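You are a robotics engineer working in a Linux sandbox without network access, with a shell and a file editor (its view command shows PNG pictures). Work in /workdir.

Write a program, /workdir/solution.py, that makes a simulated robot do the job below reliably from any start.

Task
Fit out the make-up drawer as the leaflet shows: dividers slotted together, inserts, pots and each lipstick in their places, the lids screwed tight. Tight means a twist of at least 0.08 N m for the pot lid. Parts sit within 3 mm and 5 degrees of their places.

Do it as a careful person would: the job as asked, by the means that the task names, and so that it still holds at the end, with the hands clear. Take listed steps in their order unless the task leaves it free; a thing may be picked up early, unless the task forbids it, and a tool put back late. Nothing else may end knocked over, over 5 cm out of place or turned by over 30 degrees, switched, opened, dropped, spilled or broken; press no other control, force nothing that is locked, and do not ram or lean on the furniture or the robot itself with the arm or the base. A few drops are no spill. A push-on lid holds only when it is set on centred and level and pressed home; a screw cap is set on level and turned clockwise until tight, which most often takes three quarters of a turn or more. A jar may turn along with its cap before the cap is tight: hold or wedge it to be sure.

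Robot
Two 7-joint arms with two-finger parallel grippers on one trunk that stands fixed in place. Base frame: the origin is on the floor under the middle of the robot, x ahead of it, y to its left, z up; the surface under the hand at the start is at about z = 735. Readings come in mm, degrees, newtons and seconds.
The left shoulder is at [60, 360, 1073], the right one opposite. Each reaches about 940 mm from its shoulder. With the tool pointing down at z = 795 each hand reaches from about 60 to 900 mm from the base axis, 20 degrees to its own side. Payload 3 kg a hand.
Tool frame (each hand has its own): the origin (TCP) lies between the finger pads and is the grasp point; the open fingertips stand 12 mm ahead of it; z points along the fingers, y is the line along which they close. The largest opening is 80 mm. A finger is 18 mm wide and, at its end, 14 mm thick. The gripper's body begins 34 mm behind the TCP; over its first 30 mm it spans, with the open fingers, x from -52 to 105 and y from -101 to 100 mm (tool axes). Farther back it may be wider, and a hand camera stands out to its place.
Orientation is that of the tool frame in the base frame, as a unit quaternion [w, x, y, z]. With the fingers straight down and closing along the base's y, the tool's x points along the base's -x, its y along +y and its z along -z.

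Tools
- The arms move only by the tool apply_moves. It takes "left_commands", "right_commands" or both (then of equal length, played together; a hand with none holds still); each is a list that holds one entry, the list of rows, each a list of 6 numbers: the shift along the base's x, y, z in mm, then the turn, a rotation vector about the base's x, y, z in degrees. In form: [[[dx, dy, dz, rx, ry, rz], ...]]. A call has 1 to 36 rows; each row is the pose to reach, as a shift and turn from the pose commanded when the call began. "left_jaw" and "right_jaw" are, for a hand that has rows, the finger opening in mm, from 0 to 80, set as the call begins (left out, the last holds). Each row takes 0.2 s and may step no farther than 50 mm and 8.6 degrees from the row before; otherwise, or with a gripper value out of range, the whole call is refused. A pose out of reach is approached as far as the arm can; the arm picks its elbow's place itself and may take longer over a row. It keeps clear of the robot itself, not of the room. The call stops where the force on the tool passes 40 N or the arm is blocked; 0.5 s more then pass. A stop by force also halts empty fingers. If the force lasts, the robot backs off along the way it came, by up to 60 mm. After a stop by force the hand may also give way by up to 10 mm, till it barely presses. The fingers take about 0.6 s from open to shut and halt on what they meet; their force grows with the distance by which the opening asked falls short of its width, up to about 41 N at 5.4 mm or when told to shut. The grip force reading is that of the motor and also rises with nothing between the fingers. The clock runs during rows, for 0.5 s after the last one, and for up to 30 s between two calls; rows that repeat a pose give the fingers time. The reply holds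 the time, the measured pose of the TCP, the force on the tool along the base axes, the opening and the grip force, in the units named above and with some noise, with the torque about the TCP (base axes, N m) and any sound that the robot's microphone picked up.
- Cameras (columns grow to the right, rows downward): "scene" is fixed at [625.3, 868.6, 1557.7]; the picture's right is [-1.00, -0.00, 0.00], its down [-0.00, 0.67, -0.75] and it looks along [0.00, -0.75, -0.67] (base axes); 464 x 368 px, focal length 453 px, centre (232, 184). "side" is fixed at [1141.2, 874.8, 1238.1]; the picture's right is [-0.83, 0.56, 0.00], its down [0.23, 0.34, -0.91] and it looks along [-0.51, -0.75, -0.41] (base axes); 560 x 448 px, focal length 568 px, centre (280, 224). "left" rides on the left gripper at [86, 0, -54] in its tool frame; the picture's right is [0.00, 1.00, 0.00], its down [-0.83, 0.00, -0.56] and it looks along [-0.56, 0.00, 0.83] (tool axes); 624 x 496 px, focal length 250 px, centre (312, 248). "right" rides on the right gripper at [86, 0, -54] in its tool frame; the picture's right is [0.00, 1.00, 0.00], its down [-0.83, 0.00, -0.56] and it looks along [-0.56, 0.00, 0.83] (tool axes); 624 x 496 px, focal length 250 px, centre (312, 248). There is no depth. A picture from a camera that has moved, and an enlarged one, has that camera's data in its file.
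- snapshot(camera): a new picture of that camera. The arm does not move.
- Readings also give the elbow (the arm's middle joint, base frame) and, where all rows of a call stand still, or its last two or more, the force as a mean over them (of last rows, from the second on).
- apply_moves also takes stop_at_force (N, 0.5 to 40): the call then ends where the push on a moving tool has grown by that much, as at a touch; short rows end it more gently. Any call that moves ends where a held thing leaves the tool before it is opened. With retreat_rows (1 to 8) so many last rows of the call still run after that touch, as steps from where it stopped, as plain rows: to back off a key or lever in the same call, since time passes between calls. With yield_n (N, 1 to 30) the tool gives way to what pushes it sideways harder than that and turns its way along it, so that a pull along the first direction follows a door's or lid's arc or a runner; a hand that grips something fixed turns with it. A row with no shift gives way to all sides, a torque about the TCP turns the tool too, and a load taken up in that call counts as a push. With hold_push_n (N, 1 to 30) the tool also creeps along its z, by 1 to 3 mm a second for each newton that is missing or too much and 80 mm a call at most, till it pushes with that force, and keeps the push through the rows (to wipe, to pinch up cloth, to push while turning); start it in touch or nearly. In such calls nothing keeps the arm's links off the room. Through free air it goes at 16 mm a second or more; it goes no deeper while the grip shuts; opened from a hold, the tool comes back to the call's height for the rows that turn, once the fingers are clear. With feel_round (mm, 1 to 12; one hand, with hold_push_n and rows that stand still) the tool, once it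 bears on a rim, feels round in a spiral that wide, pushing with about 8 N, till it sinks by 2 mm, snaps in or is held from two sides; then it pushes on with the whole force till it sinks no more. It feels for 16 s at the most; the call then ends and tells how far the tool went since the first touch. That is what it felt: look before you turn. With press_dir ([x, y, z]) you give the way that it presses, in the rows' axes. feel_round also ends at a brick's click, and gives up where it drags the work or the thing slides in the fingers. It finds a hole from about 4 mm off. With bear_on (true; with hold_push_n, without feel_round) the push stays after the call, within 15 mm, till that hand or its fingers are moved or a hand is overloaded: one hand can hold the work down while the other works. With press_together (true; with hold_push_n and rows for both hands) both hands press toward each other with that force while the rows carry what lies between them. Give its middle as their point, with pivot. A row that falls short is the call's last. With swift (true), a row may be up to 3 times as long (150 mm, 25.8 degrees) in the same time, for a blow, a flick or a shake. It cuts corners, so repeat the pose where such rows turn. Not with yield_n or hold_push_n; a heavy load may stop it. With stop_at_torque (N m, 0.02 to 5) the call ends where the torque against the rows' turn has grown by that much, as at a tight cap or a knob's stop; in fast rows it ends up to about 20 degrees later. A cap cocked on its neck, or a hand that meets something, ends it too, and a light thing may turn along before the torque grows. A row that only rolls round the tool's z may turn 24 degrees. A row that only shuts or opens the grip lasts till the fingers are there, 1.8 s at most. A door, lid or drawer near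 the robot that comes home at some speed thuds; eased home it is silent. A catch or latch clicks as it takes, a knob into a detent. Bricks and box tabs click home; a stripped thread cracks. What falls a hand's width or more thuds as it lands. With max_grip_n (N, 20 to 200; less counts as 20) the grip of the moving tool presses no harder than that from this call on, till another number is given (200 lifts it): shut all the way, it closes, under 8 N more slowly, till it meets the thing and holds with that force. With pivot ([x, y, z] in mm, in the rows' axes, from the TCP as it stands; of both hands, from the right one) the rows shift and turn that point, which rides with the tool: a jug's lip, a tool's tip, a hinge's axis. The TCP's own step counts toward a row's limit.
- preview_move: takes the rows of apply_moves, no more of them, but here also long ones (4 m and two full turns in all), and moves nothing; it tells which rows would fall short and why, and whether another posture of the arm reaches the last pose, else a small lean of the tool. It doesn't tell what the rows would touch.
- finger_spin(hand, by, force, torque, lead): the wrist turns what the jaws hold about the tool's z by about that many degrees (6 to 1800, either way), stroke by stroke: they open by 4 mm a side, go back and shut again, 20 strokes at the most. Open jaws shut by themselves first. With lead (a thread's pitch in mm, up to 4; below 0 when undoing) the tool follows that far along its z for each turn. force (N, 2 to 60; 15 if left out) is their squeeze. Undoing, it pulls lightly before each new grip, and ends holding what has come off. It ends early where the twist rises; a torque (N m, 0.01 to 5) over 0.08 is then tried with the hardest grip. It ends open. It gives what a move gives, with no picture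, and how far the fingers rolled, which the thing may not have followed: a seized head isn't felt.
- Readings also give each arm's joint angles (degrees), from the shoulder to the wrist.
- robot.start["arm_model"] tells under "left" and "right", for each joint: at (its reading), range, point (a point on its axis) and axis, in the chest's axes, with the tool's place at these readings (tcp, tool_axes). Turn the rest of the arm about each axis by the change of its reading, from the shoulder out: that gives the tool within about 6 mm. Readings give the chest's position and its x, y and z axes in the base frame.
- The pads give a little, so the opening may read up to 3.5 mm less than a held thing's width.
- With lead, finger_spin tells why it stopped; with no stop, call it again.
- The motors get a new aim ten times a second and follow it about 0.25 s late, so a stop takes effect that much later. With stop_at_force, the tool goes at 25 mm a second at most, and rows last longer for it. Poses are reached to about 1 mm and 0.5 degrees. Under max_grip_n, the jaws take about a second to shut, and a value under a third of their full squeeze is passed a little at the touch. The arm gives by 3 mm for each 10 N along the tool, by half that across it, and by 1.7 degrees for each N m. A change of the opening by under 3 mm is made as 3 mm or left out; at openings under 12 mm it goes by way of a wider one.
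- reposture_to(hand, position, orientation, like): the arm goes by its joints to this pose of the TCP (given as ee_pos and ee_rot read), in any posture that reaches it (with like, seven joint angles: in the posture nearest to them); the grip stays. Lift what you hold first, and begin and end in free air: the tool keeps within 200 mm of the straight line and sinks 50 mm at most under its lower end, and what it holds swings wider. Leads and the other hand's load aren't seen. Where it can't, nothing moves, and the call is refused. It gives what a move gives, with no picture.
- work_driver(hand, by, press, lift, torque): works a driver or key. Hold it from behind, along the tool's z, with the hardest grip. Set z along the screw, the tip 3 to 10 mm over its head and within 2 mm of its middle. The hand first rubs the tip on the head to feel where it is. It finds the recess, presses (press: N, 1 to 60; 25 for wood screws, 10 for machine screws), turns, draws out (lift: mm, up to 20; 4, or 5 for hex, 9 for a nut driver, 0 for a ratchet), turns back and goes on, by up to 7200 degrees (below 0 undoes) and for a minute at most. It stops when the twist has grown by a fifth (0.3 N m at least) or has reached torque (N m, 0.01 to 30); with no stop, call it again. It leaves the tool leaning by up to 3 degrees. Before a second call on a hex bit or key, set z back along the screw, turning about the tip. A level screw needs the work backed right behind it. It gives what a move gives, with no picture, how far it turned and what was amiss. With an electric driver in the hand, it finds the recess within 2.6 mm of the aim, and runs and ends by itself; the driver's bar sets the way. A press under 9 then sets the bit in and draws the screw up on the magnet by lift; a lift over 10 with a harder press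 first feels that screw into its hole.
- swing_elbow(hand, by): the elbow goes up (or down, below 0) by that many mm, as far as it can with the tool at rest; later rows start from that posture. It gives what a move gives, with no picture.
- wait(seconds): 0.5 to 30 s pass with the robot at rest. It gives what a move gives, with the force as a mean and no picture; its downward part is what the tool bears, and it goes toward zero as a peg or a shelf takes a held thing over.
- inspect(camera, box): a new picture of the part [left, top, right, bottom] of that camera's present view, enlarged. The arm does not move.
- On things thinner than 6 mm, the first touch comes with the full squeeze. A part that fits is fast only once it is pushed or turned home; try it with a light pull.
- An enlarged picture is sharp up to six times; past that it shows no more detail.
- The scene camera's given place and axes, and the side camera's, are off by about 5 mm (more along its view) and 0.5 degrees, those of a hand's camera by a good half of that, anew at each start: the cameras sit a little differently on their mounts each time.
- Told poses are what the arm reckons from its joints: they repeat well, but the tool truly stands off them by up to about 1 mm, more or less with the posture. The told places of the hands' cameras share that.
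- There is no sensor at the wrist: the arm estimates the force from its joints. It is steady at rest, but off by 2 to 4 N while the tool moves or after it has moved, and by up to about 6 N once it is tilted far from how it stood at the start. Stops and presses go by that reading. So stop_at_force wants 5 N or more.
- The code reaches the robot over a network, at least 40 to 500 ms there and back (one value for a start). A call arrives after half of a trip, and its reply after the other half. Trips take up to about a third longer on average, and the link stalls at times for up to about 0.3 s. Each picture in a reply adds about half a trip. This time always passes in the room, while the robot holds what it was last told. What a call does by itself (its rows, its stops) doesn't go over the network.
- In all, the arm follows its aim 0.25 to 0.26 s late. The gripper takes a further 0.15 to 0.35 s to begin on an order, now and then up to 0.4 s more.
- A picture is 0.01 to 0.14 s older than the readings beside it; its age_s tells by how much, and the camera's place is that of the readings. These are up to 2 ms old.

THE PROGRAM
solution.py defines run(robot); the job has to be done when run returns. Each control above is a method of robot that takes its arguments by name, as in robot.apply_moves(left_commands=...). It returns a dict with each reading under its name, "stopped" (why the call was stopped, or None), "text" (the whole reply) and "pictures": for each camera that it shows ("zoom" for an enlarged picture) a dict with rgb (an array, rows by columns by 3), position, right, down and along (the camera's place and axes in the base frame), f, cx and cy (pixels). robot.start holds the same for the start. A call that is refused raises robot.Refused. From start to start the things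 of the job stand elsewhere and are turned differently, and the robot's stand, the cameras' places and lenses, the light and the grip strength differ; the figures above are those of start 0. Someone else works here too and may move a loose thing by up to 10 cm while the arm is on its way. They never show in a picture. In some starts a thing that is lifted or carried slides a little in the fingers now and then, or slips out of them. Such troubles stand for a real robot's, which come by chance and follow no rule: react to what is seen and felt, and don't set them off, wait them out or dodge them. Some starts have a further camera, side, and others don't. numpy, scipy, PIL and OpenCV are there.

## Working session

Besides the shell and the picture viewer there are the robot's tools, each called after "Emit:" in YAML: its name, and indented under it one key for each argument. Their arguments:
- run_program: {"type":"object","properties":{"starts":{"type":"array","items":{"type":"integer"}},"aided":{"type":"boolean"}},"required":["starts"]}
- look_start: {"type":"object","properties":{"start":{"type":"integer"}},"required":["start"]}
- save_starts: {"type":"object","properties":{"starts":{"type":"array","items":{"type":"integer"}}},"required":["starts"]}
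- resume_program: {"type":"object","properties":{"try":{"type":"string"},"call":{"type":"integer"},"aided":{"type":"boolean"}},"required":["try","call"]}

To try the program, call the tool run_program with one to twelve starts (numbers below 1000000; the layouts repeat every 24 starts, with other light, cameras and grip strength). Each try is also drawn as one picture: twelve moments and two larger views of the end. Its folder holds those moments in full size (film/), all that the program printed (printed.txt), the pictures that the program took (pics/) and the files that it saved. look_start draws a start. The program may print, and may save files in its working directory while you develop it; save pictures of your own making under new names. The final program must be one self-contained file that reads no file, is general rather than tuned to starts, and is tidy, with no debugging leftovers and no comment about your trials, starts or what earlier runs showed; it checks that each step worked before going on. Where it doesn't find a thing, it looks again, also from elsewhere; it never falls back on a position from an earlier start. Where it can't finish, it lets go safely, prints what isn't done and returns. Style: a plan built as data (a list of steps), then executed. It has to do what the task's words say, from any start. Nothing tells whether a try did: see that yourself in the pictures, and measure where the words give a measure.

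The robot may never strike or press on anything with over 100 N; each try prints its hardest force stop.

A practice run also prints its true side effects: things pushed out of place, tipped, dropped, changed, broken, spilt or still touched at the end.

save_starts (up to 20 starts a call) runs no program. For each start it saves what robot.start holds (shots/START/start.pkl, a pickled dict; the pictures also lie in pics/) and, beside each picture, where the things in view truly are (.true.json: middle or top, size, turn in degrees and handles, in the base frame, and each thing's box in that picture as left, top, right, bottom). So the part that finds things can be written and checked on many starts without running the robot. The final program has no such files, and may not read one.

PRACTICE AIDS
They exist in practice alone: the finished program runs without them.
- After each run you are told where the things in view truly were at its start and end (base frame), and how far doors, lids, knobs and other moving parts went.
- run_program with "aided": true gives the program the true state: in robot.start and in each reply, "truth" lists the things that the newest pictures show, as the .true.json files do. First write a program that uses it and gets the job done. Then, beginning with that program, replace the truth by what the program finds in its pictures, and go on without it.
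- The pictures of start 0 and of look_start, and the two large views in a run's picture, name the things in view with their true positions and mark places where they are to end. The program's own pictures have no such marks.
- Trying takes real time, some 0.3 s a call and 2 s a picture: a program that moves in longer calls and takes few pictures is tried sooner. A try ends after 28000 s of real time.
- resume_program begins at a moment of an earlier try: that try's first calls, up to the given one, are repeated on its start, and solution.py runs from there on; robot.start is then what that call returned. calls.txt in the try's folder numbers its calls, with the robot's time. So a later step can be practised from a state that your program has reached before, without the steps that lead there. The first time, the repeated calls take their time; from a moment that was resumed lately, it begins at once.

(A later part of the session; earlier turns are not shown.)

```bash
cd /workdir; cat src/g_handle* src/g_pass*
```

```text
# ---------------------------------------------------------------- picking and placing

# A place for a thing: its host (None: the table), its pose in the host, the height there of the first edge that it has to
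# pass on the way down, how exactly it is lined up over that edge, how far aside it keeps until then, and the least drop.
Place = namedtuple('Place', 'host pose mouth room aside drop', defaults=((0, 0), 0))
# A grip: the tool's pose and the side that it comes from, both in the thing's frame, the width and depth held, and its pitch.
Grip = namedtuple('Grip', 'pose side width depth pitch cost')
# One way to carry a thing: the opening to take it with, the pose that it is to have in its host,
# the opening to leave it with, and how far above that pose the fingers must let go.
Way = namedtuple('Way', 'arm grip opening goal release drop', defaults=(None,) * 4)


def face_grips(shape, face, hold):
    """The grips from the side that the z of a face's frame points to."""
    found, body = [], hand_points(80)[hand_points(80)[:, 2] < -30]
    for heading, offset, depth, pitch in itertools.product(hold.headings, hold.offsets, hold.depths, range(-28, 29, 7)):
        height = hold.top - depth + depth / 2 * np.cos(np.radians(pitch)) + 9 * abs(np.sin(np.radians(pitch)))
        pose = face @ frame(0, 0, height, heading) @ tool_pose(-offset, 0, 0, 0, pitch) @ frame(z=depth / 2 - FINGERTIP)
        if shape.depth(np.eye(4), apply(pose, body)).max() < -5:
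            cost = abs(pitch) / 7 + abs(offset) / 40 + (hold.depths[0] - depth) / 3
            found.append(Grip(pose, face[:3, 2], hold.width, depth, pitch, cost))
    return found


@lru_cache
def top_grips(shape, hold):
    return face_grips(shape, np.eye(4), hold)


@lru_cache
def side_grips(shape, box, period):
    """The grips on a block from its other sides. The fingers close across it; a plate they also take aslant, by its edges."""
    found, plate = [], box[1] < 6
    aslant = [face @ twist([0, 0, 0, roll, 0, 0]) for face in FACES[2:4] for roll in (-32, -16, 16, 32)]
    for face in FACES[1:] + aslant * plate:
        size = abs(face[:3, :3]) @ box
        base = frame(z=box[2] / 2) @ inv(face) @ frame(z=-size[2] / 2)
        axes = [k for k in (0, 1) if size[k] < 62]
        for k in [k for k in axes if abs(face[k, 2]) < 0.5] or axes:
            end = size[1 - k] / 2 - 10
            hold = Hold(size[k], size[2], (14, 8), (90 - 90 * k, 270 - 90 * k), np.linspace(-end, end, 2 * int(end / 24 + 0.9) + 1))
            if plate and size[k] > 6:
                hold = hold._replace(depths=(size[2] + 4, size[2] - 0.5))
            elif not period:
                hold = hold._replace(offsets=(0,), **(dict(headings=ANY) if face is FACES[1] else dict(depths=(26,))))
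            found += face_grips(shape, base, hold)
    return found


def tool_at(pose, grip, back=0.0):
    """The tool's pose for a grip on a thing at a pose, so far back along its way in."""
    return pose @ frame(*back * grip.side) @ grip.pose


def frame_of(host):
    return np.eye(4) if host is None else host.pose


def pressing(point, heading, pitch):
    """The tool pose at which the lowest edge of the fingertips lies across a point."""
    return tool_pose(*point, heading, pitch) @ frame(-9 * np.sign(pitch), 0, -FINGERTIP)


class Handler(Surveyor):
    """Takes things up and sets them into their places."""

    # ---- choosing a way

    def hand_room(self, tool, opening, thing):
        return self.clearance(apply(tool, hand_points(opening)), thing)

    def opening_for(self, thing, start, grip):
        """The cost and the widest opening with which the fingers fit around a thing, or None."""
        tool = tool_at(start, grip, max(0, 7 - grip.depth))
        for cost, slack, margin in ((0, 7, 3), (0.7, 4.5, 1.5), (2, 2.5, 0.7), (3, 1.5, 0.3)):
            opening = max(grip.width + 2 * slack, 13)
            if self.hand_room(tool, opening, thing) > margin:
                return cost, opening
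        return None

    def release_for(self, thing, way, place):
        """The cost, the opening and the drop with which the fingers can let go of a thing, or None."""
        tool = frame_of(place.host) @ way.goal @ way.grip.pose
        guided = min(0.55 * (place.mouth - place.pose[2, 3]), 15)
        for drop, (cost, slack) in itertools.product(np.arange(place.drop, guided + 0.1, 2), ((0, 4), (0.3, 1.5))):
            opening = max(way.grip.width + 2 * slack, 13)
            if self.hand_room(raised(tool, drop), opening, thing) > 0.6:
                return cost + (drop - place.drop) / 6, opening, drop
        return None

    def takings(self, thing, start, grips):
        """The arms and grips that reach a thing at a pose from above, with their costs."""
        for arm, grip in itertools.product(self.arms, grips):
            slant = np.degrees(np.arccos(np.clip(start[2, :3] @ grip.side, -1, 1)))
            if slant < 48:
                setbacks = sum(abs(grip.pose[:3, 1] @ other.pose[:3, 1]) > 0.9 for other in thing.failed_grips)
                strain = arm.strain_below(start @ grip.pose) + (arm.pose[2, 3] > HIGH)
                yield grip.cost + slant / 10 + 2 * setbacks + strain, Way(arm, grip)

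    def ways(self, thing, start, place, takings=None):
        """The ways to carry a thing from a pose to a place, or just to take it, with their costs, the easiest first."""
        if takings is None:
            takings = self.takings(thing, start, top_grips(thing.shape, thing.kind.hold))
        options, order = [], itertools.count()

        def offer(cost, way):
            if cost < np.inf:
                heapq.heappush(options, (cost, next(order), way))

        for taking in takings:
            offer(*taking)
        while options:
            cost, _, way = heapq.heappop(options)
            if way.opening is None:
                if taking := self.opening_for(thing, start, way.grip):
                    offer(cost + taking[0], way._replace(opening=taking[1]))
            elif place is None or way.release:
                yield cost, way
            elif way.goal is None:
                roll = way.arm.posture(start @ way.grip.pose)[2]
                for turn in range(0, 360, thing.kind.period or 45):
                    goal = place.pose @ frame(yaw=turn)
                    leave = frame_of(place.host) @ goal @ way.grip.pose
                    offer(cost + way.arm.strain_below(leave) + abs(roll - way.arm.posture(leave)[2]) / 150, way._replace(goal=goal))
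            elif leaving := self.release_for(thing, way, place):
                offer(cost + leaving[0], way._replace(release=leaving[1], drop=leaving[2]))

    def effort(self, thing, start, place):
        return next(self.ways(thing, start, place), [np.inf])[0]

    def onward(self, thing, way, place):
        """The cost and the easiest way to a place with a given arm and grip; None if there is none."""
        return next(self.ways(thing, thing.pose, place, [(0, Way(*way[:3]))]), None)

    def choose(self, thing, place, takings=None):
        """The easiest way that the robot confirms it can follow, or None."""
        for cost, way in itertools.islice(self.ways(thing, thing.pose, place, takings), 20):
            self.park(self.other(way.arm))
            ends = [thing.pose] if place is None else [thing.pose, frame_of(place.host) @ way.goal]
            stops = [[at_height(tool, TABLE + 150), tool] for tool in (end @ way.grip.pose for end in ends)]
            if way.arm.reaches([pose for over, tool in stops for pose in (over, tool, over)]):
                log('way', thing.kind.name, way.arm.side, 'cost', float(cost), 'at', way.grip.pose[:3, 3], 'pitch', round(pitch_of(thing.pose @ way.grip.pose)), 'stretch', [round(way.arm.posture(s[1])[0]) for s in stops], way.opening, way.release, way.drop)
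                return way
        return None

    # ---- picking

    def watch(self, arm, thing):
        """Make sure that the things that stand around one are still where they were."""
        if gone := self.gone([t for t in self.loose() if t is not thing and apart(t.pose, thing.pose) < 160], [arm.look()]):
            self.lose(*gone)

    def relook(self, arm, thing):
        """Find a thing anew from close by."""
        if thing.carrier is self.rack:
            views = [arm.look()]
            self.sight_host(arm, self.rack, views)
            found = fit(thing.shape, thing.pose, views, [2, 0.3, 0, 0, 0, 0.2], [5, 0, 0, 0, 0, 0], others=self.bodies(thing))
        else:
            views = [arm.look(np.vstack([thing.corners + [x, y, 0] for x, y in square(12)]))]
            if tilt_of(thing.pose) < 1 and thing.kind not in DIVIDERS:
                found = settle(thing.kind, thing.pose, views, self.bodies(thing))
                found = found._replace(pose=nearest_twin(found.pose, thing.pose, thing.kind.period))
            else:
                thing.views = thing.views + views
                pose = polish(thing.kind, thing.pose, thing.views, self.bodies(thing)).pose
                found = refit(thing.shape, pose, views, self.bodies(thing))
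        log('relook', thing.kind.name, untwist(inv(thing.pose) @ found.pose), found.score, found.count)
        if found.count > 25:
            if found.score < 0.5:
                self.lose(thing)
            thing.pose = found.pose

    def close_on(self, thing, way):
        """Feel down to a grip and shut the fingers. A flat thing is taken with the fingertips on what it lies on."""
        arm, grip = way.arm, way.grip
        arm.feel(tool_at(thing.pose, grip, -2 * (grip.depth < 6)))
        short = norm(arm.pose[:3, 3] - tool_at(thing.pose, grip)[:3, 3])
        log('grip', thing.kind.name, untwist(inv(tool_at(thing.pose, grip)) @ arm.pose))
        if short > 3.5 or not max(grip.width - 5, 1.5) < arm.jaws(0) < grip.width + 2.5:
            thing.failed_grips.append(grip)
            arm.jaws(way.opening)
            arm.go(tool_at(thing.pose, grip, grip.depth + 15), 10)
            raise Trouble(f'the fingers did not get hold of the {thing.kind.name}')

    def grasp(self, thing, way):
        arm, grip = way.arm, way.grip
        clear = max(grip.depth, thing.kind.hold.depths[0])
        self.travel(arm, raised(tool_at(thing.pose, grip, clear + 12), 48), way.opening)
        self.relook(arm, thing)
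        self.watch(arm, thing)
        arm.go(tool_at(thing.pose, grip, clear + 12))
        self.relook(arm, thing)
        if self.hand_room(tool_at(thing.pose, grip, max(0, 7 - grip.depth)), way.opening, thing) < -0.5:
            raise Trouble(f'the fingers have no room around the {thing.kind.name}')
        self.close_on(thing, way)

    def take_over(self, thing, way):
        """Note that a thing is in a hand now, squared and centred by the fingers."""
        thing.hand_to(way.arm)
        off = untwist(thing.local @ way.grip.pose)
        thing.way, thing.gripped = way, twist(off * [thing.kind is not POT, 0, 1, 0, 1, 0]) @ inv(way.grip.pose)

    def pick(self, thing, way):
        self.grasp(thing, way)
        stood, thing.origin = tilt_of(thing.pose) < 1, (way.arm, way.arm.pose)
        self.take_over(thing, way)
        way.arm.go(raised(way.arm.pose, 25), 8)
        if not stood:
            self.sight_load(way.arm, thing, [way.arm.look(), way.arm.look(thing.corners)], 0)

    # ---- placing

    def sight_load(self, arm, thing, views, doubt=0.08):
        """Measure where the held thing sits in the hand: as it was gripped, unless a slide fits clearly better."""
        start, others = arm.pose @ thing.gripped, self.bodies(thing) + self.other(arm).body
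        pivot = arm.pose @ inv(tool_pose(0, 0, 0, 0, thing.way.grip.pitch))
        sigma = [1, 0.7, 0.3, 0.2, 0.2, 0.5] if thing.kind in DIVIDERS else [1, 0.7, 0.7, 0.5, 1, 2]
        firm = fit(thing.shape, start, views, sigma, [2, thing.kind not in DIVIDERS, 0, 0, 0, 0], pivot, others)
        slid = max((fit(thing.shape, pivot @ frame(z=-down) @ inv(pivot) @ start, views, np.add(sigma, [0, 0, 2, 0, 2, 0]),
                        [0, 1, 3, 0, 8, 0], pivot, others) for down in (-2, 2, 7, 12)), key=lambda f: f.score)
        best = slid if slid.score > firm.score + doubt else firm
        log('load', 'SLID' * (best is slid), *[x for f in (firm, slid) for x in (untwist(inv(pivot) @ f.pose @ inv(start) @ pivot), f.score)], best.count, arm.width)
        if best.score < 0.25:
            raise Trouble(f'the {thing.kind.name} is not to be seen in the hand')
        thing.pose = best.pose
        if best is slid:
            thing.gripped = thing.local

    def sight(self, arm, thing, host):
        views = [arm.look(None if host in (self.drawer, self.rack, None) else host.corners), arm.look(thing.corners)]
        self.sight_load(arm, thing, views)
        if host is not None:
            self.sight_host(arm, host, views)

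    def line_up(self, arm, thing, place, way):
        """Bring the held thing exactly over the mouth of its place, judged by the worst corner of its foot."""
        foot = thing.shape.corners[thing.shape.corners[:, 2] < 1]
        for _ in range(6):
            self.sight(arm, thing, place.host)
            goal = frame_of(place.host) @ at_height(way.goal, place.mouth + 2.5)
            miss = abs(apply(inv(goal) @ thing.pose, foot) - foot)
            log('miss', miss.max(0))
            if miss[:, :2].max() < place.room and miss[:, 2].max() < 1.5:
                return
            arm.feel(goal @ inv(thing.local), step=2)

    def lower(self, arm, thing, place, way):
        """Lower the lined-up thing into its place. Tells whether it went all the way in."""
        bottom = (frame_of(place.host) @ way.goal)[2, 3] + way.drop
        if thing.kind in DIVIDERS:
            # An end that misses its groove tips the divider in the fingers with hardly any force.
            arm.feel(raised(arm.pose, max(-13, bottom - thing.pose[2, 3])), step=1.5)
            self.sight_load(arm, thing, [arm.look()])
            if tilt_of(thing.pose) > 2.5:
                return False
        arm.feel(raised(arm.pose, bottom - thing.pose[2, 3] - 3 * (way.drop == 0)), step=1.5)
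        log('down', thing.pose[2, 3] - bottom, untwist(inv(frame_of(place.host) @ way.goal) @ thing.pose), arm.force)
        return thing.pose[2, 3] - bottom < 2.5

    def put(self, thing, place, way):
        arm = way.arm
        gate = frame(*place.aside) @ at_height(way.goal, place.mouth + 2.5)
        above = frame_of(place.host) @ gate
        self.travel(arm, at_height(above, max(TABLE + 72, above[2, 3] + 20)) @ inv(thing.local))
        self.sight(arm, thing, place.host)
        arm.go(at_height(frame_of(place.host) @ gate, thing.pose[2, 3]) @ inv(thing.local))
        if arm.feel(frame_of(place.host) @ gate @ inv(thing.local)):
            raise Trouble(f'the {thing.kind.name} met something on its way down')
        for _ in range(4):
            self.line_up(arm, thing, place, way)
            start = arm.pose
            if self.lower(arm, thing, place, way):
                break
            log('RETRY')
            arm.go(raised(start, 3), 4)
        else:
            raise Trouble(f'the {thing.kind.name} did not go in')
        thing.hand_to(place.host)
        thing.local, thing.failed_grips = way.goal, []
        arm.jaws(way.release)
        arm.go(raised(arm.pose, thing.kind.hold.depths[0] + 35), 8)

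    # ---- pressing with the fingertips

    def reach_down(self, point, opening, *without):
        """The arm and the tool pose with which the fingertips most easily press on a point."""
        options = []
        for arm, pitch, turn in itertools.product(self.arms, (0, 7, 14, 21, -7, -14), range(0, 360, 15)):
            tool = pressing(point, heading_of(arm.pose) + turn, pitch)
            options.append((arm.strain_below(tool) + abs(pitch) / 7 + abs(wrap(turn)) / 90 + 2 * (arm.pose[2, 3] > HIGH), arm, tool))
        for cost, arm, tool in sorted(options, key=lambda option: option[0]):
            if cost < np.inf and self.clearance(apply(raised(tool, 2), hand_points(opening)), *without) > 1:
                return arm, tool
        raise Trouble('the fingertips cannot get there')

    def touch(self, arm, tool, force=6, above=4):
        """Feel down to a pose at which the fingertips should meet something. Gives how much higher they met it."""
        arm.go(raised(tool, above), 8)
        if not arm.feel(raised(tool, -8 - force / 3), force, 1.5):
            raise Trouble('the fingertips met nothing')
        return arm.pose[2, 3] - tool[2, 3]

    def rub(self, arm, centre, target, turn, push):
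        """Press the touching fingertips on a thing, draw its centre to a target, turn it about that, and lift off."""
        touch, down = inv(frame(*centre)) @ arm.pose, dict(hold_push_n=push, press_dir=[0, 0, -1])
        arm.play([arm.pose] * 6, **down)
        shares = np.r_[np.linspace(0, 1, int(norm(target - centre) / 4) + 2)[1:], np.ones(int(abs(turn) / 8.3) + 2)]
        turns = np.r_[np.linspace(0, turn, len(shares) - 1), turn]
        rows = [frame(*centre + share * (target - centre), 0, angle) @ touch for share, angle in zip(shares, turns)]
        for part in np.array_split(rows, len(rows) // 37 + 1):
            arm.play([at_height(row, arm.pose[2, 3]) for row in part], **down)
        log('rub', arm.side, round(pitch_of(arm.pose)), turn, push, 'off', arm.pose[:2, 3] - rows[-1][:2, 3], arm.force)
        arm.play([raised(arm.pose, dz) for dz in (4, 12, 22, 32, 32)])


# ---------------------------------------------------------------- turning things over, from hand to hand

STAND_OFF = 190


def hands_apart(first, second):
    """Whether two hands can hold a thing with these grips, and come and go, without touching."""
    for grip, other in ((first, second), (second, first)):
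        solid, points = hand_shape(round(other.width + 12), True), hand_points(round(grip.width + 12))
        for back, other_back in ((0, 0), (20, 0), (50, 0), (0, 20), (0, 50)):
            if solid.depth(tool_at(np.eye(4), other, other_back), apply(tool_at(np.eye(4), grip, back), points)).max() > -4:
                return False
    return True


class Passer(Handler):
    """Brings a thing that lies the wrong way up into a grip from above by passing it from hand to hand."""

    def meetings(self, thing, ways):
        """Poses of a thing over the table in which two hands can hold it, each from its own side, the easiest first."""
        left, right = (apply(way.grip.pose, [0, 0, -250]) for way in sorted(ways, key=lambda way: -way.arm.sign))
        square_up = twist([0, 0, 0, *Rotation.align_vectors([[0, 1, 0]], [left - right])[0].as_rotvec(degrees=True)])
        rolled = [twist([0, 0, 0, 0, roll, 0]) @ square_up @ frame(*-thing.shape.middle) for roll in range(0, 360, 15)]
        dips = [np.array([(pose @ way.grip.pose)[2, 1:3] for way in ways]) for pose in rolled]
        rolled = [(pose, dip[:, 1].sum()) for pose, dip in zip(rolled, dips) if abs(dip[:, 0]).max() < 0.8 and dip[:, 1].max() < 0.15]
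        options = []
        for x, y in lattice(range(320, 701, 60), range(-480, 481, 60)):
            inside, beside = -gap(square(1, x, y), self.table), gap(square(1, x, y), self.drawer.outline)
            for (pose, dip), turn in itertools.product(rolled * int(inside > 0), range(-45, 46, 15)):
                pose = frame(x, y, TABLE + 130, turn) @ pose
                strain = sum(way.arm.strain(tool_at(pose, way.grip, back), 30) for way in ways for back in (0, STAND_OFF))
                cost = strain + 2 * dip + abs(turn - bearing((x, y))) / 50 + max(0, 3 - inside / 40) + np.clip(1.5 - beside / 40, 0, 1.5)
                options += [(cost, pose)] * int(cost < np.inf)
        for _, pose in sorted(options, key=lambda option: option[0])[:200]:
            hands = [apply(tool_at(pose, way.grip, back), hand_points(80)) for way in ways for back in (0, 60, 120, STAND_OFF)]
            points = np.vstack(hands + [apply(pose, thing.shape.points)])
            if apply(inv(self.leaflet.pose), points)[:, 1].max() < 40:
                for lift in range(-70, 80, 15):
                    if self.clearance(points + [0, 0, lift], thing) > 22:
                        yield raised(pose, lift)
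                        break

    def chain(self, thing, place):
        """The easiest row of grips, in one hand after the other, that ends with a way to a place; None if there is none."""
        tops, sides = top_grips(thing.shape, thing.kind.hold), side_grips(thing.shape, thing.kind.box, thing.kind.period)
        nexts = {arm: [(6 + grip.cost, Way(arm, grip, grip.width + 12)) for grip in sides if grip.pitch == 0] for arm in self.arms}
        for arm, grip in itertools.product(self.arms, tops):
            way = Way(arm, grip, max(grip.width + 12, 13))
            cost, onward = self.onward(thing, way, place) or (9, None)
            if onward or thing.kind not in DIVIDERS:
                nexts[arm].append((grip.cost + cost, way._replace(goal=place.pose)))
        firsts = itertools.islice(self.ways(thing, thing.pose, None, self.takings(thing, thing.pose, sides + tops)), 40)
        order = itertools.count()
        options, unreachable = [(cost, next(order), [way]) for cost, way in firsts], set()
        for _ in range(4000):
            if not options:
                break
            cost, _, ways = heapq.heappop(options)
            if id(ways[0]) in unreachable or len(ways) > 1 and not hands_apart(ways[-2].grip, ways[-1].grip):
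                continue
            if ways[-1].goal is None:
                for more, way in nexts[self.other(ways[-1].arm)]:
                    if len(ways) < 2 or way.goal is not None:
                        heapq.heappush(options, (cost + more, next(order), ways + [way]))
            elif not self.choose(thing, None, [(0, ways[0])]):
                unreachable.add(id(ways[0]))
            elif all(next(self.meetings(thing, pair), None) is not None for pair in zip(ways, ways[1:])):
                log('chain', cost, [(w.arm.side, w.grip.side.round(), w.grip.pose[:3, 3].round(), w.grip.pitch) for w in ways])
                return ways
        return None

    def hand_over(self, thing, way):
        """Pass a held thing to the other hand, which takes it in a given way."""
        giver, taker = thing.way, way.arm
        self.park(taker)
        for pose in itertools.islice(self.meetings(thing, [giver, way]), 12):
            offer, start = pose @ inv(thing.local), tool_at(pose, way.grip, STAND_OFF)
            if giver.arm.reaches([raised(offer, 60), offer, tool_at(pose, giver.grip, STAND_OFF)]):
                if taker.reaches([start, pose @ way.grip.pose]):
                    break
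        else:
            raise Trouble(f'the hands cannot meet to pass on the {thing.kind.name}')
        log('meeting', apply(pose, thing.shape.middle), offer[:3, 2], start[:3, 2])
        self.route(giver.arm, offer)
        self.sight_load(giver.arm, thing, [giver.arm.look(), giver.arm.look(thing.corners)], 0)
        self.route(taker, tool_at(thing.pose, way.grip, STAND_OFF), way.opening)
        try:
            for back in (60, 15):
                taker.go(tool_at(thing.pose, way.grip, way.grip.depth + back), 25)
                pivot = frame(*apply(thing.pose, thing.shape.middle)) @ frame(*-taker.pose[:3, 3]) @ taker.pose
                found = fit(thing.shape, thing.pose, [taker.look(thing.corners)], [2, 2, 1, 1, 1, 1], [4, 4, 0, 0, 0, 0], pivot,
                            self.bodies(thing) + giver.arm.body)
                log('offered', untwist(inv(pivot) @ found.pose @ inv(thing.pose) @ pivot), found.score, found.count)
                if found.score < 0.4:
                    raise Trouble(f'the {thing.kind.name} is not to be seen in the {giver.arm.side} hand')
                thing.pose = found.pose
            self.close_on(thing, way)
        except Trouble:
            taker.go(tool_at(thing.pose, way.grip, STAND_OFF), 25, way.opening)
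            self.park(taker)
            raise
        retreat = frame(*thing.pose[:3, :3] @ giver.grip.side * STAND_OFF) @ giver.arm.pose
        self.take_over(thing, way)
        giver.arm.jaws(giver.grip.width + 12)
        with suppress(FellShort):
            giver.arm.go(retreat, 20)
        self.park(giver.arm)
        self.sight_load(taker, thing, [taker.look(), taker.look(thing.corners)], 0)
```

```bash
cd /workdir; cat src/h_job* src/i_plan*; cat x_dev.py x_run.py x_slip.py mk.py mkres.py
```

```text
# ---------------------------------------------------------------- the job

GENTLE_PUSH, LIGHT_PUSH, FIRM_PUSH, PRESS_OPENING = 6, 10, 26, 20


class Job(Passer):
    """Carries out the steps of the plan. parts holds the things that are in their places, by name."""

    def __init__(self, robot):
        super().__init__(robot)
        self.parts, self.done = {}, set()

    def survey_table(self, step):
        self.take_stock()
        self.parts[step.part] = self.drawer

    def place_of(self, step):
        return step.place._replace(host=self.parts[step.place.host])

    def undo(self, part, why):
        """Count a part as not in its place after all, so that its steps come up again."""
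        del self.parts[part]
        self.done = {(action, name) for action, name in self.done if name != part}
        raise Trouble(why)

    # ---- bringing things within reach

    def rack_room(self, pose):
        """How near the rack and its dividers would come to other things at a pose."""
        riders = self.riders(self.rack)
        points = np.vstack([apply(pose @ t.local, t.shape.points) for t in riders] + [apply(pose, self.rack.shape.points)])
        return self.clearance(np.c_[points[:, :2], np.full(len(points), TABLE + 10)], self.rack, *riders)

    def rack_path(self, kind, place):
        """The small slide and turn of the rack that best brings its dividers of a kind within reach, or None."""
        start, options = self.rack.pose, []
        for shift, turn in [(0, 0), *itertools.product(range(-40, 41, 8), range(-24, 25, 8))]:
            path = [start @ frame(0, share * shift, 0, share * turn) for share in np.linspace(0.1, 1, 10)]
            near_home = apart(path[-1], self.rack_home) < 42 and abs(yaw_of(inv(self.rack_home) @ path[-1])) < 25
            if not options or near_home and min(map(self.rack_room, path[1::2])) > 3:
                self.rack.pose = path[-1]
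                cost = max(self.effort(t, t.pose, place) for t in self.riders(self.rack) if t.kind is kind)
                options.append((cost + abs(shift) / 40 + abs(turn) / 24 + 1, path) if options else (cost, None))
                self.rack.pose = start
        return min(options, key=lambda option: option[0])[1]

    def shift_rack(self, path):
        """Move the rack along a path, holding it by a divider."""
        start, riders = self.rack.pose, self.riders(self.rack)
        log('shift rack', untwist(inv(start) @ path[-1]))
        handle = min(riders, key=lambda t: self.effort(t, t.pose, None))
        takings = []
        for cost, way in self.takings(handle, handle.pose, top_grips(handle.shape, handle.kind.hold)):
            end = path[-1] @ handle.local @ way.grip.pose
            if self.clearance(apply(end, hand_points(13)), self.rack, *riders) > 3:
                takings.append((cost + way.arm.strain_below(end), way))
        way = self.choose(handle, None, takings)
        if way is None:
            raise Trouble('the rack is out of reach')
        self.grasp(handle, way)
        arm, grip = way.arm, inv(start) @ way.arm.pose
        arm.play([pose @ grip for pose in path + path[-1:]], stop_at_force=15)
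        self.rack.pose = levelled(arm.pose @ inv(grip), TABLE)
        arm.jaws(way.opening)
        arm.go(raised(arm.pose, 90), 15)
        self.sight_host(arm, self.rack, [arm.look()])

    def rests(self, thing):
        """Places to set a thing aside: free slots for a divider, else spots among the other things with room for the fingers."""
        if thing.kind in DIVIDERS:
            return [Place(self.rack, frame(0, y, RACK_FLOOR), RACK_RIBS, 0.5) for y in self.free_slots(thing)]
        points = ground(self.drawer.pose[:3, 3], 500, 20, TABLE).reshape(-1, 3)
        outlines = [t.outline for t in self.things if t is not thing and t.carrier is None]
        return [Place(None, frame(x, y, TABLE, yaw), TABLE, 3) for x, y, _ in points if gap(square(1, x, y), self.table) < -30
                and min(gap(disc(50) + [x, y], outline) for outline in outlines) > 0 for yaw in (0, 45)]

    def relay(self, thing, place):
        """Set a thing down where another grip, or the other arm, can take it on to its place."""
        rests = self.rests(thing)
        costs = [self.effort(thing, thing.pose, rest) + self.effort(thing, frame_of(rest.host) @ rest.pose, place) for rest in rests]
        for k in np.argsort(costs)[:5]:
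            if costs[k] < np.inf and (way := self.choose(thing, rests[k])):
                log('relay to', rests[k].pose[:2, 3], costs[k], len(rests))
                self.pick(thing, way)
                self.put(thing, rests[k], way)
                return
        raise Trouble(f'the {thing.kind.name} is out of reach')

    # ---- putting things in

    def supply(self, kind, place):
        """The thing of a kind, not yet used, to take for a place: one that went astray, else the easiest to carry."""
        self.seek_missing()
        for _ in range(2):
            spare = [t for t in self.things if t.kind is kind and t not in self.parts.values()]
            if spare:
                return min(spare, key=lambda t: len(spare) > 1 and (not self.lies_in(t, place), self.effort(t, t.pose, place)))
            if not self.seek_everywhere(kind):
                raise Trouble(f'no {kind.name} is to be found')

    def lies_in(self, thing, place):
        """Whether a thing has got into a place, if not all the way."""
        goal = frame_of(place.host) @ place.pose
        off = untwist(inv(nearest_twin(goal, thing.pose, thing.kind.period)) @ thing.pose)
        return norm(off[:2]) < 4 and norm(off[3:]) < 8 and off[2] < max(3, 0.6 * (place.mouth - place.pose[2, 3]))

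    def carry(self, thing, place):
        if thing.carrier is self.rack and self.effort(thing, thing.pose, place) > 9:
            if path := self.rack_path(thing.kind, place):
                self.shift_rack(path)
        way = self.choose(thing, place)
        if way is None:
            if tilt_of(thing.pose) < 20:
                self.relay(thing, place)
            elif way := self.turn_over(thing, place):
                return self.put(thing, place, way)
            way = self.choose(thing, place)
        if way is None:
            raise Trouble(f'the {thing.kind.name} is out of reach')
        self.pick(thing, way)
        self.put(thing, place, way)

    def turn_over(self, thing, place):
        """Get a thing that has fallen over into a grip from above. Gives the way on to its place, or sets it down upright."""
        ways = self.chain(thing, place)
        if ways is None:
            raise Trouble(f'the fingers cannot get at the {thing.kind.name}')
        self.pick(thing, ways[0])
        for way in ways[1:]:
            self.hand_over(thing, way)
        if onward := self.onward(thing, thing.way, place):
            return onward[1]
        return self.set_aside(thing)

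    def press_home(self, divider, seat):
        """Push a divider down into its grooves and notches, and feel that it is down."""
        arm, tool = self.reach_down(apply(seat, [0, 0, DIVIDER_HEIGHT]), 0, divider)
        self.travel(arm, raised(tool, 26), 0)
        for push in (12, 25):
            high = self.touch(arm, tool, push, 20)
            log('pressed', high)
            if high < 1.5:
                break
        arm.go(raised(tool, 55), 15)
        if high >= 1.5:
            self.lose(divider)

    def confirm(self, thing, place):
        """See that a thing sits in its place."""
        seat = nearest_twin(place.host.pose @ place.pose, thing.pose, thing.kind.period)
        arm = min(self.arms, key=lambda arm: norm(arm.pose[:3, 3] - seat[:3, 3]))
        thing.hand_to(place.host)
        thing.pose = seat
        if norm(arm.pose[:3, 3] - seat[:3, 3]) > 120:
            self.glance(self.nearest_arm(seat[:3, 3]), seat[:3, 3], TABLE + 130)
        views = [arm.look(), arm.look(thing.corners)]
        self.sight_host(arm, self.drawer, views)
        spans = [0, 0, 0, 0, 0, 0] if thing.kind in DIVIDERS else [3, 3, 0, 0, 0, 4]
        found = fit(thing.shape, thing.pose, views, [2, 2, 0.7, 0.3, 0.3, 3], spans, others=self.bodies(thing))
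        log('check', thing.kind.name, untwist(inv(thing.pose) @ found.pose), found.score, found.count)
        if found.score < 0.55:
            self.lose(thing)

    def fit_in(self, step):
        place = self.place_of(step)
        thing = self.supply(step.kind, place)
        if not self.lies_in(thing, place):
            self.carry(thing, place)
        if thing.kind in DIVIDERS:
            self.press_home(thing, self.drawer.pose @ place.pose)
        self.confirm(thing, place)
        self.parts[step.part] = thing

    # ---- screwing lids tight

    def stroke_for(self, lid):
        """The length, the arm, the first heading and the pitch of a long clockwise stroke on top of a lid."""
        top, best = np.r_[lid.pose[:2, 3], TABLE + FLOOR + LID_SEATED + LID_HEIGHT], (0, None)
        skin = hand_points(PRESS_OPENING)
        for pitch, arm in itertools.product((0, 7, -7, 14, -14, 17, 20), sorted(self.arms, key=lambda arm: arm.pose[2, 3] > HIGH)):
            headings = bearing(top - arm.shoulder) + np.sort(arm.sign * np.arange(*arm.roll_range, 8))[::-1]
            tools = [pressing(top, heading, pitch) for heading in headings]
            free = [arm.strain_below(tool) < np.inf and self.clearance(apply(tool, skin), lid, lid.carrier) > -0.5 for tool in tools]
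            for ok, run in itertools.groupby(zip(headings, free), key=lambda pair: pair[1]):
                run = [heading for heading, _ in run]
                if ok and run[0] - run[-1] - 8 > best[0]:
                    best = (min(run[0] - run[-1] - 8, 280), arm, run[0] - 4, pitch)
            if best[0] >= 70:
                break
        if best[0] < 24:
            raise Trouble('the lid is out of reach')
        return best

    def over_lid(self, step, whole=False):
        """Hover over a lid and see where its pot stands. Gives the arm, the tool's pose on the lid and the room to turn."""
        lid = self.parts[step.part]
        pot = lid.carrier
        length, arm, heading, pitch = self.stroke_for(lid)
        heading -= 0 if whole else min(length / 2 - 12, 40)
        self.travel(arm, raised(pressing(apply(lid.pose, [0, 0, LID_HEIGHT]), heading, pitch), 28), PRESS_OPENING)
        self.sight_host(arm, self.drawer, [arm.look()])
        views = [arm.look(np.vstack([pot.corners, lid.corners]))]
        found = fit(pot.shape.plus(lid.shape, lid.local), levelled(pot.pose, TABLE + FLOOR), views, [2, 2, 0.3, 0, 0, 3],
                    [5, 5, 0, 0, 0, 7], others=self.bodies(lid, pot))
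        log('pot', untwist(inv(self.drawer.pose @ step.place.pose) @ nearest_twin(found.pose, self.drawer.pose, 90)), found.score, found.count)
        if found.score < 0.35:
            raise Trouble('the lid is not to be seen on its pot')
        pot.pose = found.pose
        return arm, pressing(apply(lid.pose, [0, 0, LID_HEIGHT]), heading, pitch), length

    def turn_lid(self, step, arm, turn, push):
        self.rub(arm, self.parts[step.part].pose[:2, 3], (self.drawer.pose @ step.place.pose)[:2, 3], turn, push)

    def screw_down(self, step):
        """Turn a lid clockwise under a light push until it sinks no further."""
        lid, heights, total, push = self.parts[step.part], [], 0, LIGHT_PUSH
        while push < FIRM_PUSH and total < 2500:
            arm, tool, length = self.over_lid(step, whole=True)
            height = lid.local[2, 3] + self.touch(arm, tool)
            log('height', total, height)
            earlier = [before for turned, before in heights if turned <= total - 250]
            heights.append((total, height))
            lid.local = frame(z=max(height - length * THREAD / 360, LID_SEATED))
            if earlier and earlier[-1] - height < 0.55:
                if height < LID_SEATED + 1.5:
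                    arm.go(raised(arm.pose, 30), 10)
                    return
                push, heights = push + 6, heights[-1:]
            self.turn_lid(step, arm, -length, push)
            total += length
        self.undo(step.part, 'the lid does not take the thread')

    def tighten(self, step):
        """Wind a seated lid up in short strokes under a firm push, with which the fingertips slip only when it is tight."""
        for _ in range(4):
            arm, tool, _ = self.over_lid(step)
            self.touch(arm, tool)
            self.turn_lid(step, arm, -22, FIRM_PUSH)

    def centre(self, step):
        """Draw a closed pot back to the middle of its cell, with a push too gentle to loosen the lid."""
        pot = self.parts[step.part].carrier
        for _ in range(6):
            arm, tool, _ = self.over_lid(step)
            goal = nearest_twin(self.drawer.pose @ step.place.pose, pot.pose, 90)
            turn = yaw_of(inv(pot.pose) @ goal)
            if apart(goal, pot.pose) < 1.5 and abs(turn) < 2.5:
                return
            self.touch(arm, tool)
            self.turn_lid(step, arm, turn, GENTLE_PUSH)
        raise Trouble('the pot does not stay in the middle of its cell')

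    # ---- the frame around the steps

    def set_aside(self, thing):
        """Put a held thing down at the nearest resting place."""
        rests = sorted(self.rests(thing), key=lambda rest: apart(frame_of(rest.host) @ rest.pose, thing.pose))
        for rest in rests[:40]:
            if onward := self.onward(thing, thing.way, rest):
                self.put(thing, rest, onward[1])
                return

    def clear_hands(self):
        """Set down whatever a hand still holds, and raise the hands."""
        for arm in self.arms:
            thing = self.load(arm)
            if thing and arm.jaws(0) > 1.5:
                with suppress(Trouble, self.robot.Refused):
                    self.set_aside(thing)
            if thing and thing.carrier is arm:
                with suppress(Trouble):
                    if arm.width > 1.5:
                        arm.feel(raised(arm.pose, TABLE - 3 - thing.corners[:, 2].min()))
                arm.jaws(max(thing.way.grip.width + 6, 13))
                log('LET GO', thing.kind.name, thing.pose[:3, 3] - [0, 0, TABLE])
                self.forget(thing)
            if arm.pose[2, 3] < TABLE + 140:
                arm.play(arm.line(arm.pose, at_height(arm.pose, TABLE + 150), 12))

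    def attempt(self, step):
        """Try a step once, and leave the hands free if it goes wrong."""
        try:
            step.action(self, step)
            self.done.add((step.action, step.part))
        except (Trouble, self.robot.Refused) as trouble:
            print(f'{step.part}: {trouble}')
            log('TROUBLE', step.part, trouble)
            self.clear_hands()


# ---------------------------------------------------------------- the plan, in the leaflet's order

# needs: the parts that have to be in their places before the step.
Step = namedtuple('Step', 'action part needs kind place', defaults=((), None, None))
ATTEMPTS = 10


def groove(x, y, yaw, drop):
    return Place('drawer', frame(x, y, FLOOR, yaw), RIM, 0.6, drop=drop)


def cell(x, y, room):
    return Place('drawer', frame(x, y, FLOOR), GRID, room, (-2.5 * np.sign(x) * (abs(x) > 90), -2.5 * np.sign(y)))


def hole(x, y):
    return Place('lipstick stand', frame(x, y, 12 if y > 0 else 6), 40 if y > 0 else 33, 0.4)


LONGS = {'back long divider': 32, 'front long divider': -32}
SHORTS = {'left short divider': -64, 'middle short divider': 0, 'right short divider': 64}
INSERTS = ((CADDY, -32, -64), (PAD, 32, 0), (STAND, -32, 64))
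LIPSTICKS = ((RED, -13.5, -13.5), (ORANGE, 13.5, -13.5), (BLACK, -13.5, 13.5), (BLUE, 13.5, 13.5))
CORNERS = {'back left': (-96, 64), 'back right': (96, 64), 'front left': (-96, -64), 'front right': (96, -64)}
PLAN = [
    Step(Job.survey_table, 'drawer'),
    *[Step(Job.fit_in, part, ['drawer'], LONG, groove(0, y, 0, 0)) for part, y in LONGS.items()],
    # A short divider is let go just before the notches interlock, so that it can find its own way into them.
    *[Step(Job.fit_in, part, LONGS, SHORT, groove(x, 0, 90, 15)) for part, x in SHORTS.items()],
    *[Step(Job.fit_in, kind.name, SHORTS, kind, cell(x, y, 0.6)) for kind, x, y in INSERTS],
    *[Step(Job.fit_in, kind.name, [STAND.name], kind, hole(x, y)) for kind, x, y in LIPSTICKS],
    *[Step(Job.fit_in, f'{corner} pot', SHORTS, POT, cell(*xy, 0.8)) for corner, xy in CORNERS.items()],
    *[step for corner, xy in CORNERS.items() for step in (
        Step(Job.fit_in, f'{corner} lid', [f'{corner} pot'], LID, Place(f'{corner} pot', frame(z=LID_RESTING), POT_HEIGHT, 0.4)),
        *[Step(action, f'{corner} lid', [f'{corner} lid'], LID, cell(*xy, 0)) for action in (Job.screw_down, Job.tighten, Job.centre)])],
]


def run(robot):
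    job, attempts = Job(robot), [0] * len(PLAN)
    while True:
        left = [k for k, step in enumerate(PLAN) if (step.action, step.part) not in job.done]
        ready = [k for k in left if attempts[k] < ATTEMPTS and all(part in job.parts for part in PLAN[k].needs)]
        if not ready:
            break
        attempts[ready[0]] += 1
        job.attempt(PLAN[ready[0]])
    for arm in job.arms:
        with suppress(Trouble, robot.Refused):
            job.park(arm)
    print('Not done: ' + ', '.join(dict.fromkeys(PLAN[k].part for k in left)) if left else 'The drawer is fitted out.')
import pickle, time, traceback, base64
LOG=open('log.txt','w'); REC=[]; CALLS=[0]
def log(*a):
    f=lambda x: np.array2string(np.asarray(x,float),precision=2,suppress_small=True,max_line_width=200) if isinstance(x,(np.ndarray,float,np.floating)) else str(x)
    LOG.write(f'[{CALLS[0]}/{len(REC)}] '+' '.join(f(x) for x in a)+'\n'); LOG.flush()
class Counting:
    def __init__(s,r): s._r=r; s.start=r.start; s.Refused=r.Refused
    def __getattr__(s,n):
        g=getattr(s._r,n)
        def call(**k):
            CALLS[0]+=1; r=g(**k)
            if not isinstance(r,dict): return r
            if r.get('stopped') and 'as was asked' not in str(r['stopped']): log('   stopped:',str(r['stopped'])[:160])
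            for key in r:
                if 'sound' in key or 'heard' in key: log('   sound:',r[key])
            s.last=r
            for line in str(r['text'] if isinstance(r,dict) else '').splitlines():
                if any(w in line.lower() for w in ('sound','heard','microphone','crack','thud','click')): log('   TEXT:',line[:200])
            return r
        return call
SCENE=[None]
def state_of(sc):
    idx=lambda c: c.side if isinstance(c,Arm) else sc.things.index(c) if c in sc.things else None
    return dict(things=[(t.kind.name,t.local,idx(t.carrier)) for t in sc.things],gripped=[getattr(t,'gripped',None) for t in sc.things],done=[(a.__name__,p) for a,p in getattr(sc,'done',())],parts={n:sc.things.index(t) for n,t in getattr(sc,'parts',{}).items() if t in sc.things},extra={k:getattr(sc,k,None) for k in ('table','rack_home')},arms=[dict(mount=a.mount,white=a.white,camera=a.camera,shoulder=a.shoulder,roll_range=a.roll_range,pose=a.pose,width=a.width) for a in sc.arms])
_look=Arm.look
def look(self,points=None):
    v=_look(self,points)
    REC.append(dict(jpg=cv2.imencode('.jpg',v.rgb,[1,97])[1],told=v.told,pose=v.pose,white=v.white,f=v.focal,centre=v.centre,tool=self.pose,width=self.width,side=self.side,call=CALLS[0],state=state_of(SCENE[0]) if SCENE[0] else None)); return v
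Arm.look=look
MARKS={}
def mark(sc,name): MARKS[name]=(CALLS[0],state_of(sc)); log('== mark',name)
def restore(cls,robot,st):
    sc=cls.__new__(cls); sc.robot=robot; sc.arms=[]; sc.things=[]
    for side,d in zip(('left','right'),st['arms']):
        a=Arm.__new__(Arm); a.robot=robot; a.side=side; a.sign=1 if side=='left' else -1; a.__dict__.update(d); a.parking=tool_pose(346,525*a.sign,1100,0); a.easy_joints=[10,-17,8,135,3,62,17]
        if robot is not None:
            r=robot.wait(seconds=0.5); a.note(r); a.lens=View(robot.snapshot(camera=side)['pictures'][side])
        sc.arms.append(a)
    K={k.name:k for k in globals().values() if isinstance(k,Kind)}
    for n,l,c in st['things']: sc.add(K[n],l)
    for t,(n,l,c) in zip(sc.things,st['things']):
        t.carrier=None if c is None else sc.arms[c=='right'] if isinstance(c,str) else sc.things[c]; t.local=l
    one=lambda k: next((t for t in sc.things if t.kind is k),None)
    sc.drawer,sc.leaflet,sc.rack=one(DRAWER),one(LEAFLET),one(RACK)
    sc.missing=[]; sc.parts={n:sc.things[i] for n,i in st.get('parts',{}).items()}; sc.__dict__.update(st.get('extra',{}))
    for t,g in zip(sc.things,st.get('gripped',[])): t.gripped=g
    sc.done={(getattr(Job,a),p) for a,p in st.get('done',[])}
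    return sc
def dump(): pickle.dump(dict(rec=REC,marks=MARKS),open('rec.pkl','wb'))
def run(robot):
    t0=time.time(); G=globals(); left=[]
    try:
        job=restore(Job,Counting(robot),STATE) if 'STATE' in G else Job(Counting(robot)); SCENE[0]=job
        attempts=[0]*len(PLAN)
        if 'STATE' in G and not job.done: job.done={(s.action,s.part) for s in PLAN[:FIRST]}
        while True:
            left=[k for k,step in enumerate(PLAN[:G.get('LAST',99)]) if (step.action,step.part) not in job.done]
            ready=[k for k in left if attempts[k]<G.get('TRIES',5) and all(part in job.parts for part in PLAN[k].needs)]
            if not ready: break
            n=ready[0]; attempts[n]+=1
            if attempts[n]==1: mark(job,f's{n}')
            log('#### STEP',n,PLAN[n].part,PLAN[n].action.__name__,round(time.time()-t0))
            job.attempt(PLAN[n])
        mark(job,'end')
        if 'LAST' not in G: job.glance(job.nearest_arm(job.drawer.pose[:3,3]),job.drawer.pose[:3,3],TABLE+220)
        for arm in job.arms: job.park(arm)
    except Exception: log(traceback.format_exc()); print('CRASH')
    print('left',left,'calls',CALLS[0],'pics',len(REC),'time',round(time.time()-t0)); dump()
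# emulated slips: SLIPS = {step: [rows until the jaws let go, ...]}
ARMED=[]; RNG=np.random.default_rng(globals().get('SEED',0)); KICK=globals().get('KICK',1)
_play=Arm.play
def play(self,poses,jaw=None,**o):
    held=SCENE[0] and SCENE[0].load(self)
    if held and ARMED and not o and jaw is None and tilt_of(held.pose)<5:
        n=ARMED[0]
        if len(poses)<=n: ARMED[0]-=len(poses)
        else:
            ARMED.pop(0); poses=list(poses)
            if n: _play(self,poses[:n])
            h=SCENE[0].clearance(apply(held.pose,held.shape.points),held); k=KICK*np.clip((h-5)/25,0,1)
            d=twist(RNG.uniform(-1,1,6)*k*[6,9,0,20,4 if held.kind in DIVIDERS else 20,6])
            if k>0: _play(self,self.line(self.pose,self.pose@d)); poses=[p@d for p in poses]
            log('EMULATED SLIP',held.kind.name,'at height',held.corners[:,2].min()-TABLE,untwist(d))
            try: _play(self,(poses[n:]+poses[-1:]*3)[:3],self.width+6)
            finally: raise Trouble('emulated slip')
    return _play(self,poses,jaw,**o)
Arm.play=play
_attempt=Job.attempt
def attempt(self,step):
    n=[i for i,s in enumerate(PLAN) if s is step][0]
    if n in SLIPS: ARMED[:]=SLIPS.pop(n)
    _attempt(self,step)
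Job.attempt=attempt
#!/usr/bin/env python3
"""build solution.py: src (+ optional dev tail)"""
import sys,glob
src=''.join(open(f).read() for f in sorted(glob.glob('/workdir/src/*.py')))
for t in sys.argv[1:]: src+='\n\n'+open(t).read()
open('/workdir/solution.py','w').write(src); compile(src,'solution.py','exec'); print(len(src.splitlines()),'lines')
"""mkres.py run step [last] [tail]: solution.py that restores the state before a step; prints the call to resume from"""
import sys,pickle,base64,subprocess
run,n=sys.argv[1],sys.argv[2]; rest=sys.argv[3:]
d=pickle.load(open(f'/workdir/runs/{run}/rec.pkl','rb')); call,st=d['marks']['s'+n if n.isdigit() else n]
last=[f'LAST={a}\n' for a in rest if a.isdigit()]; tail=[a for a in rest if not a.isdigit()] or ['/workdir/x_run.py']
open('/workdir/tmp/_state.py','w').write(f'STATE=pickle.loads(base64.b64decode({base64.b64encode(pickle.dumps(st))!r}))\nCALLS[0]={call}\nFIRST={n if n.isdigit() else 0}\n'+''.join(last))
subprocess.run(['python3','/workdir/mk.py','/workdir/x_dev.py','/workdir/tmp/_state.py']+tail); print('resume',run,'call',call)
```

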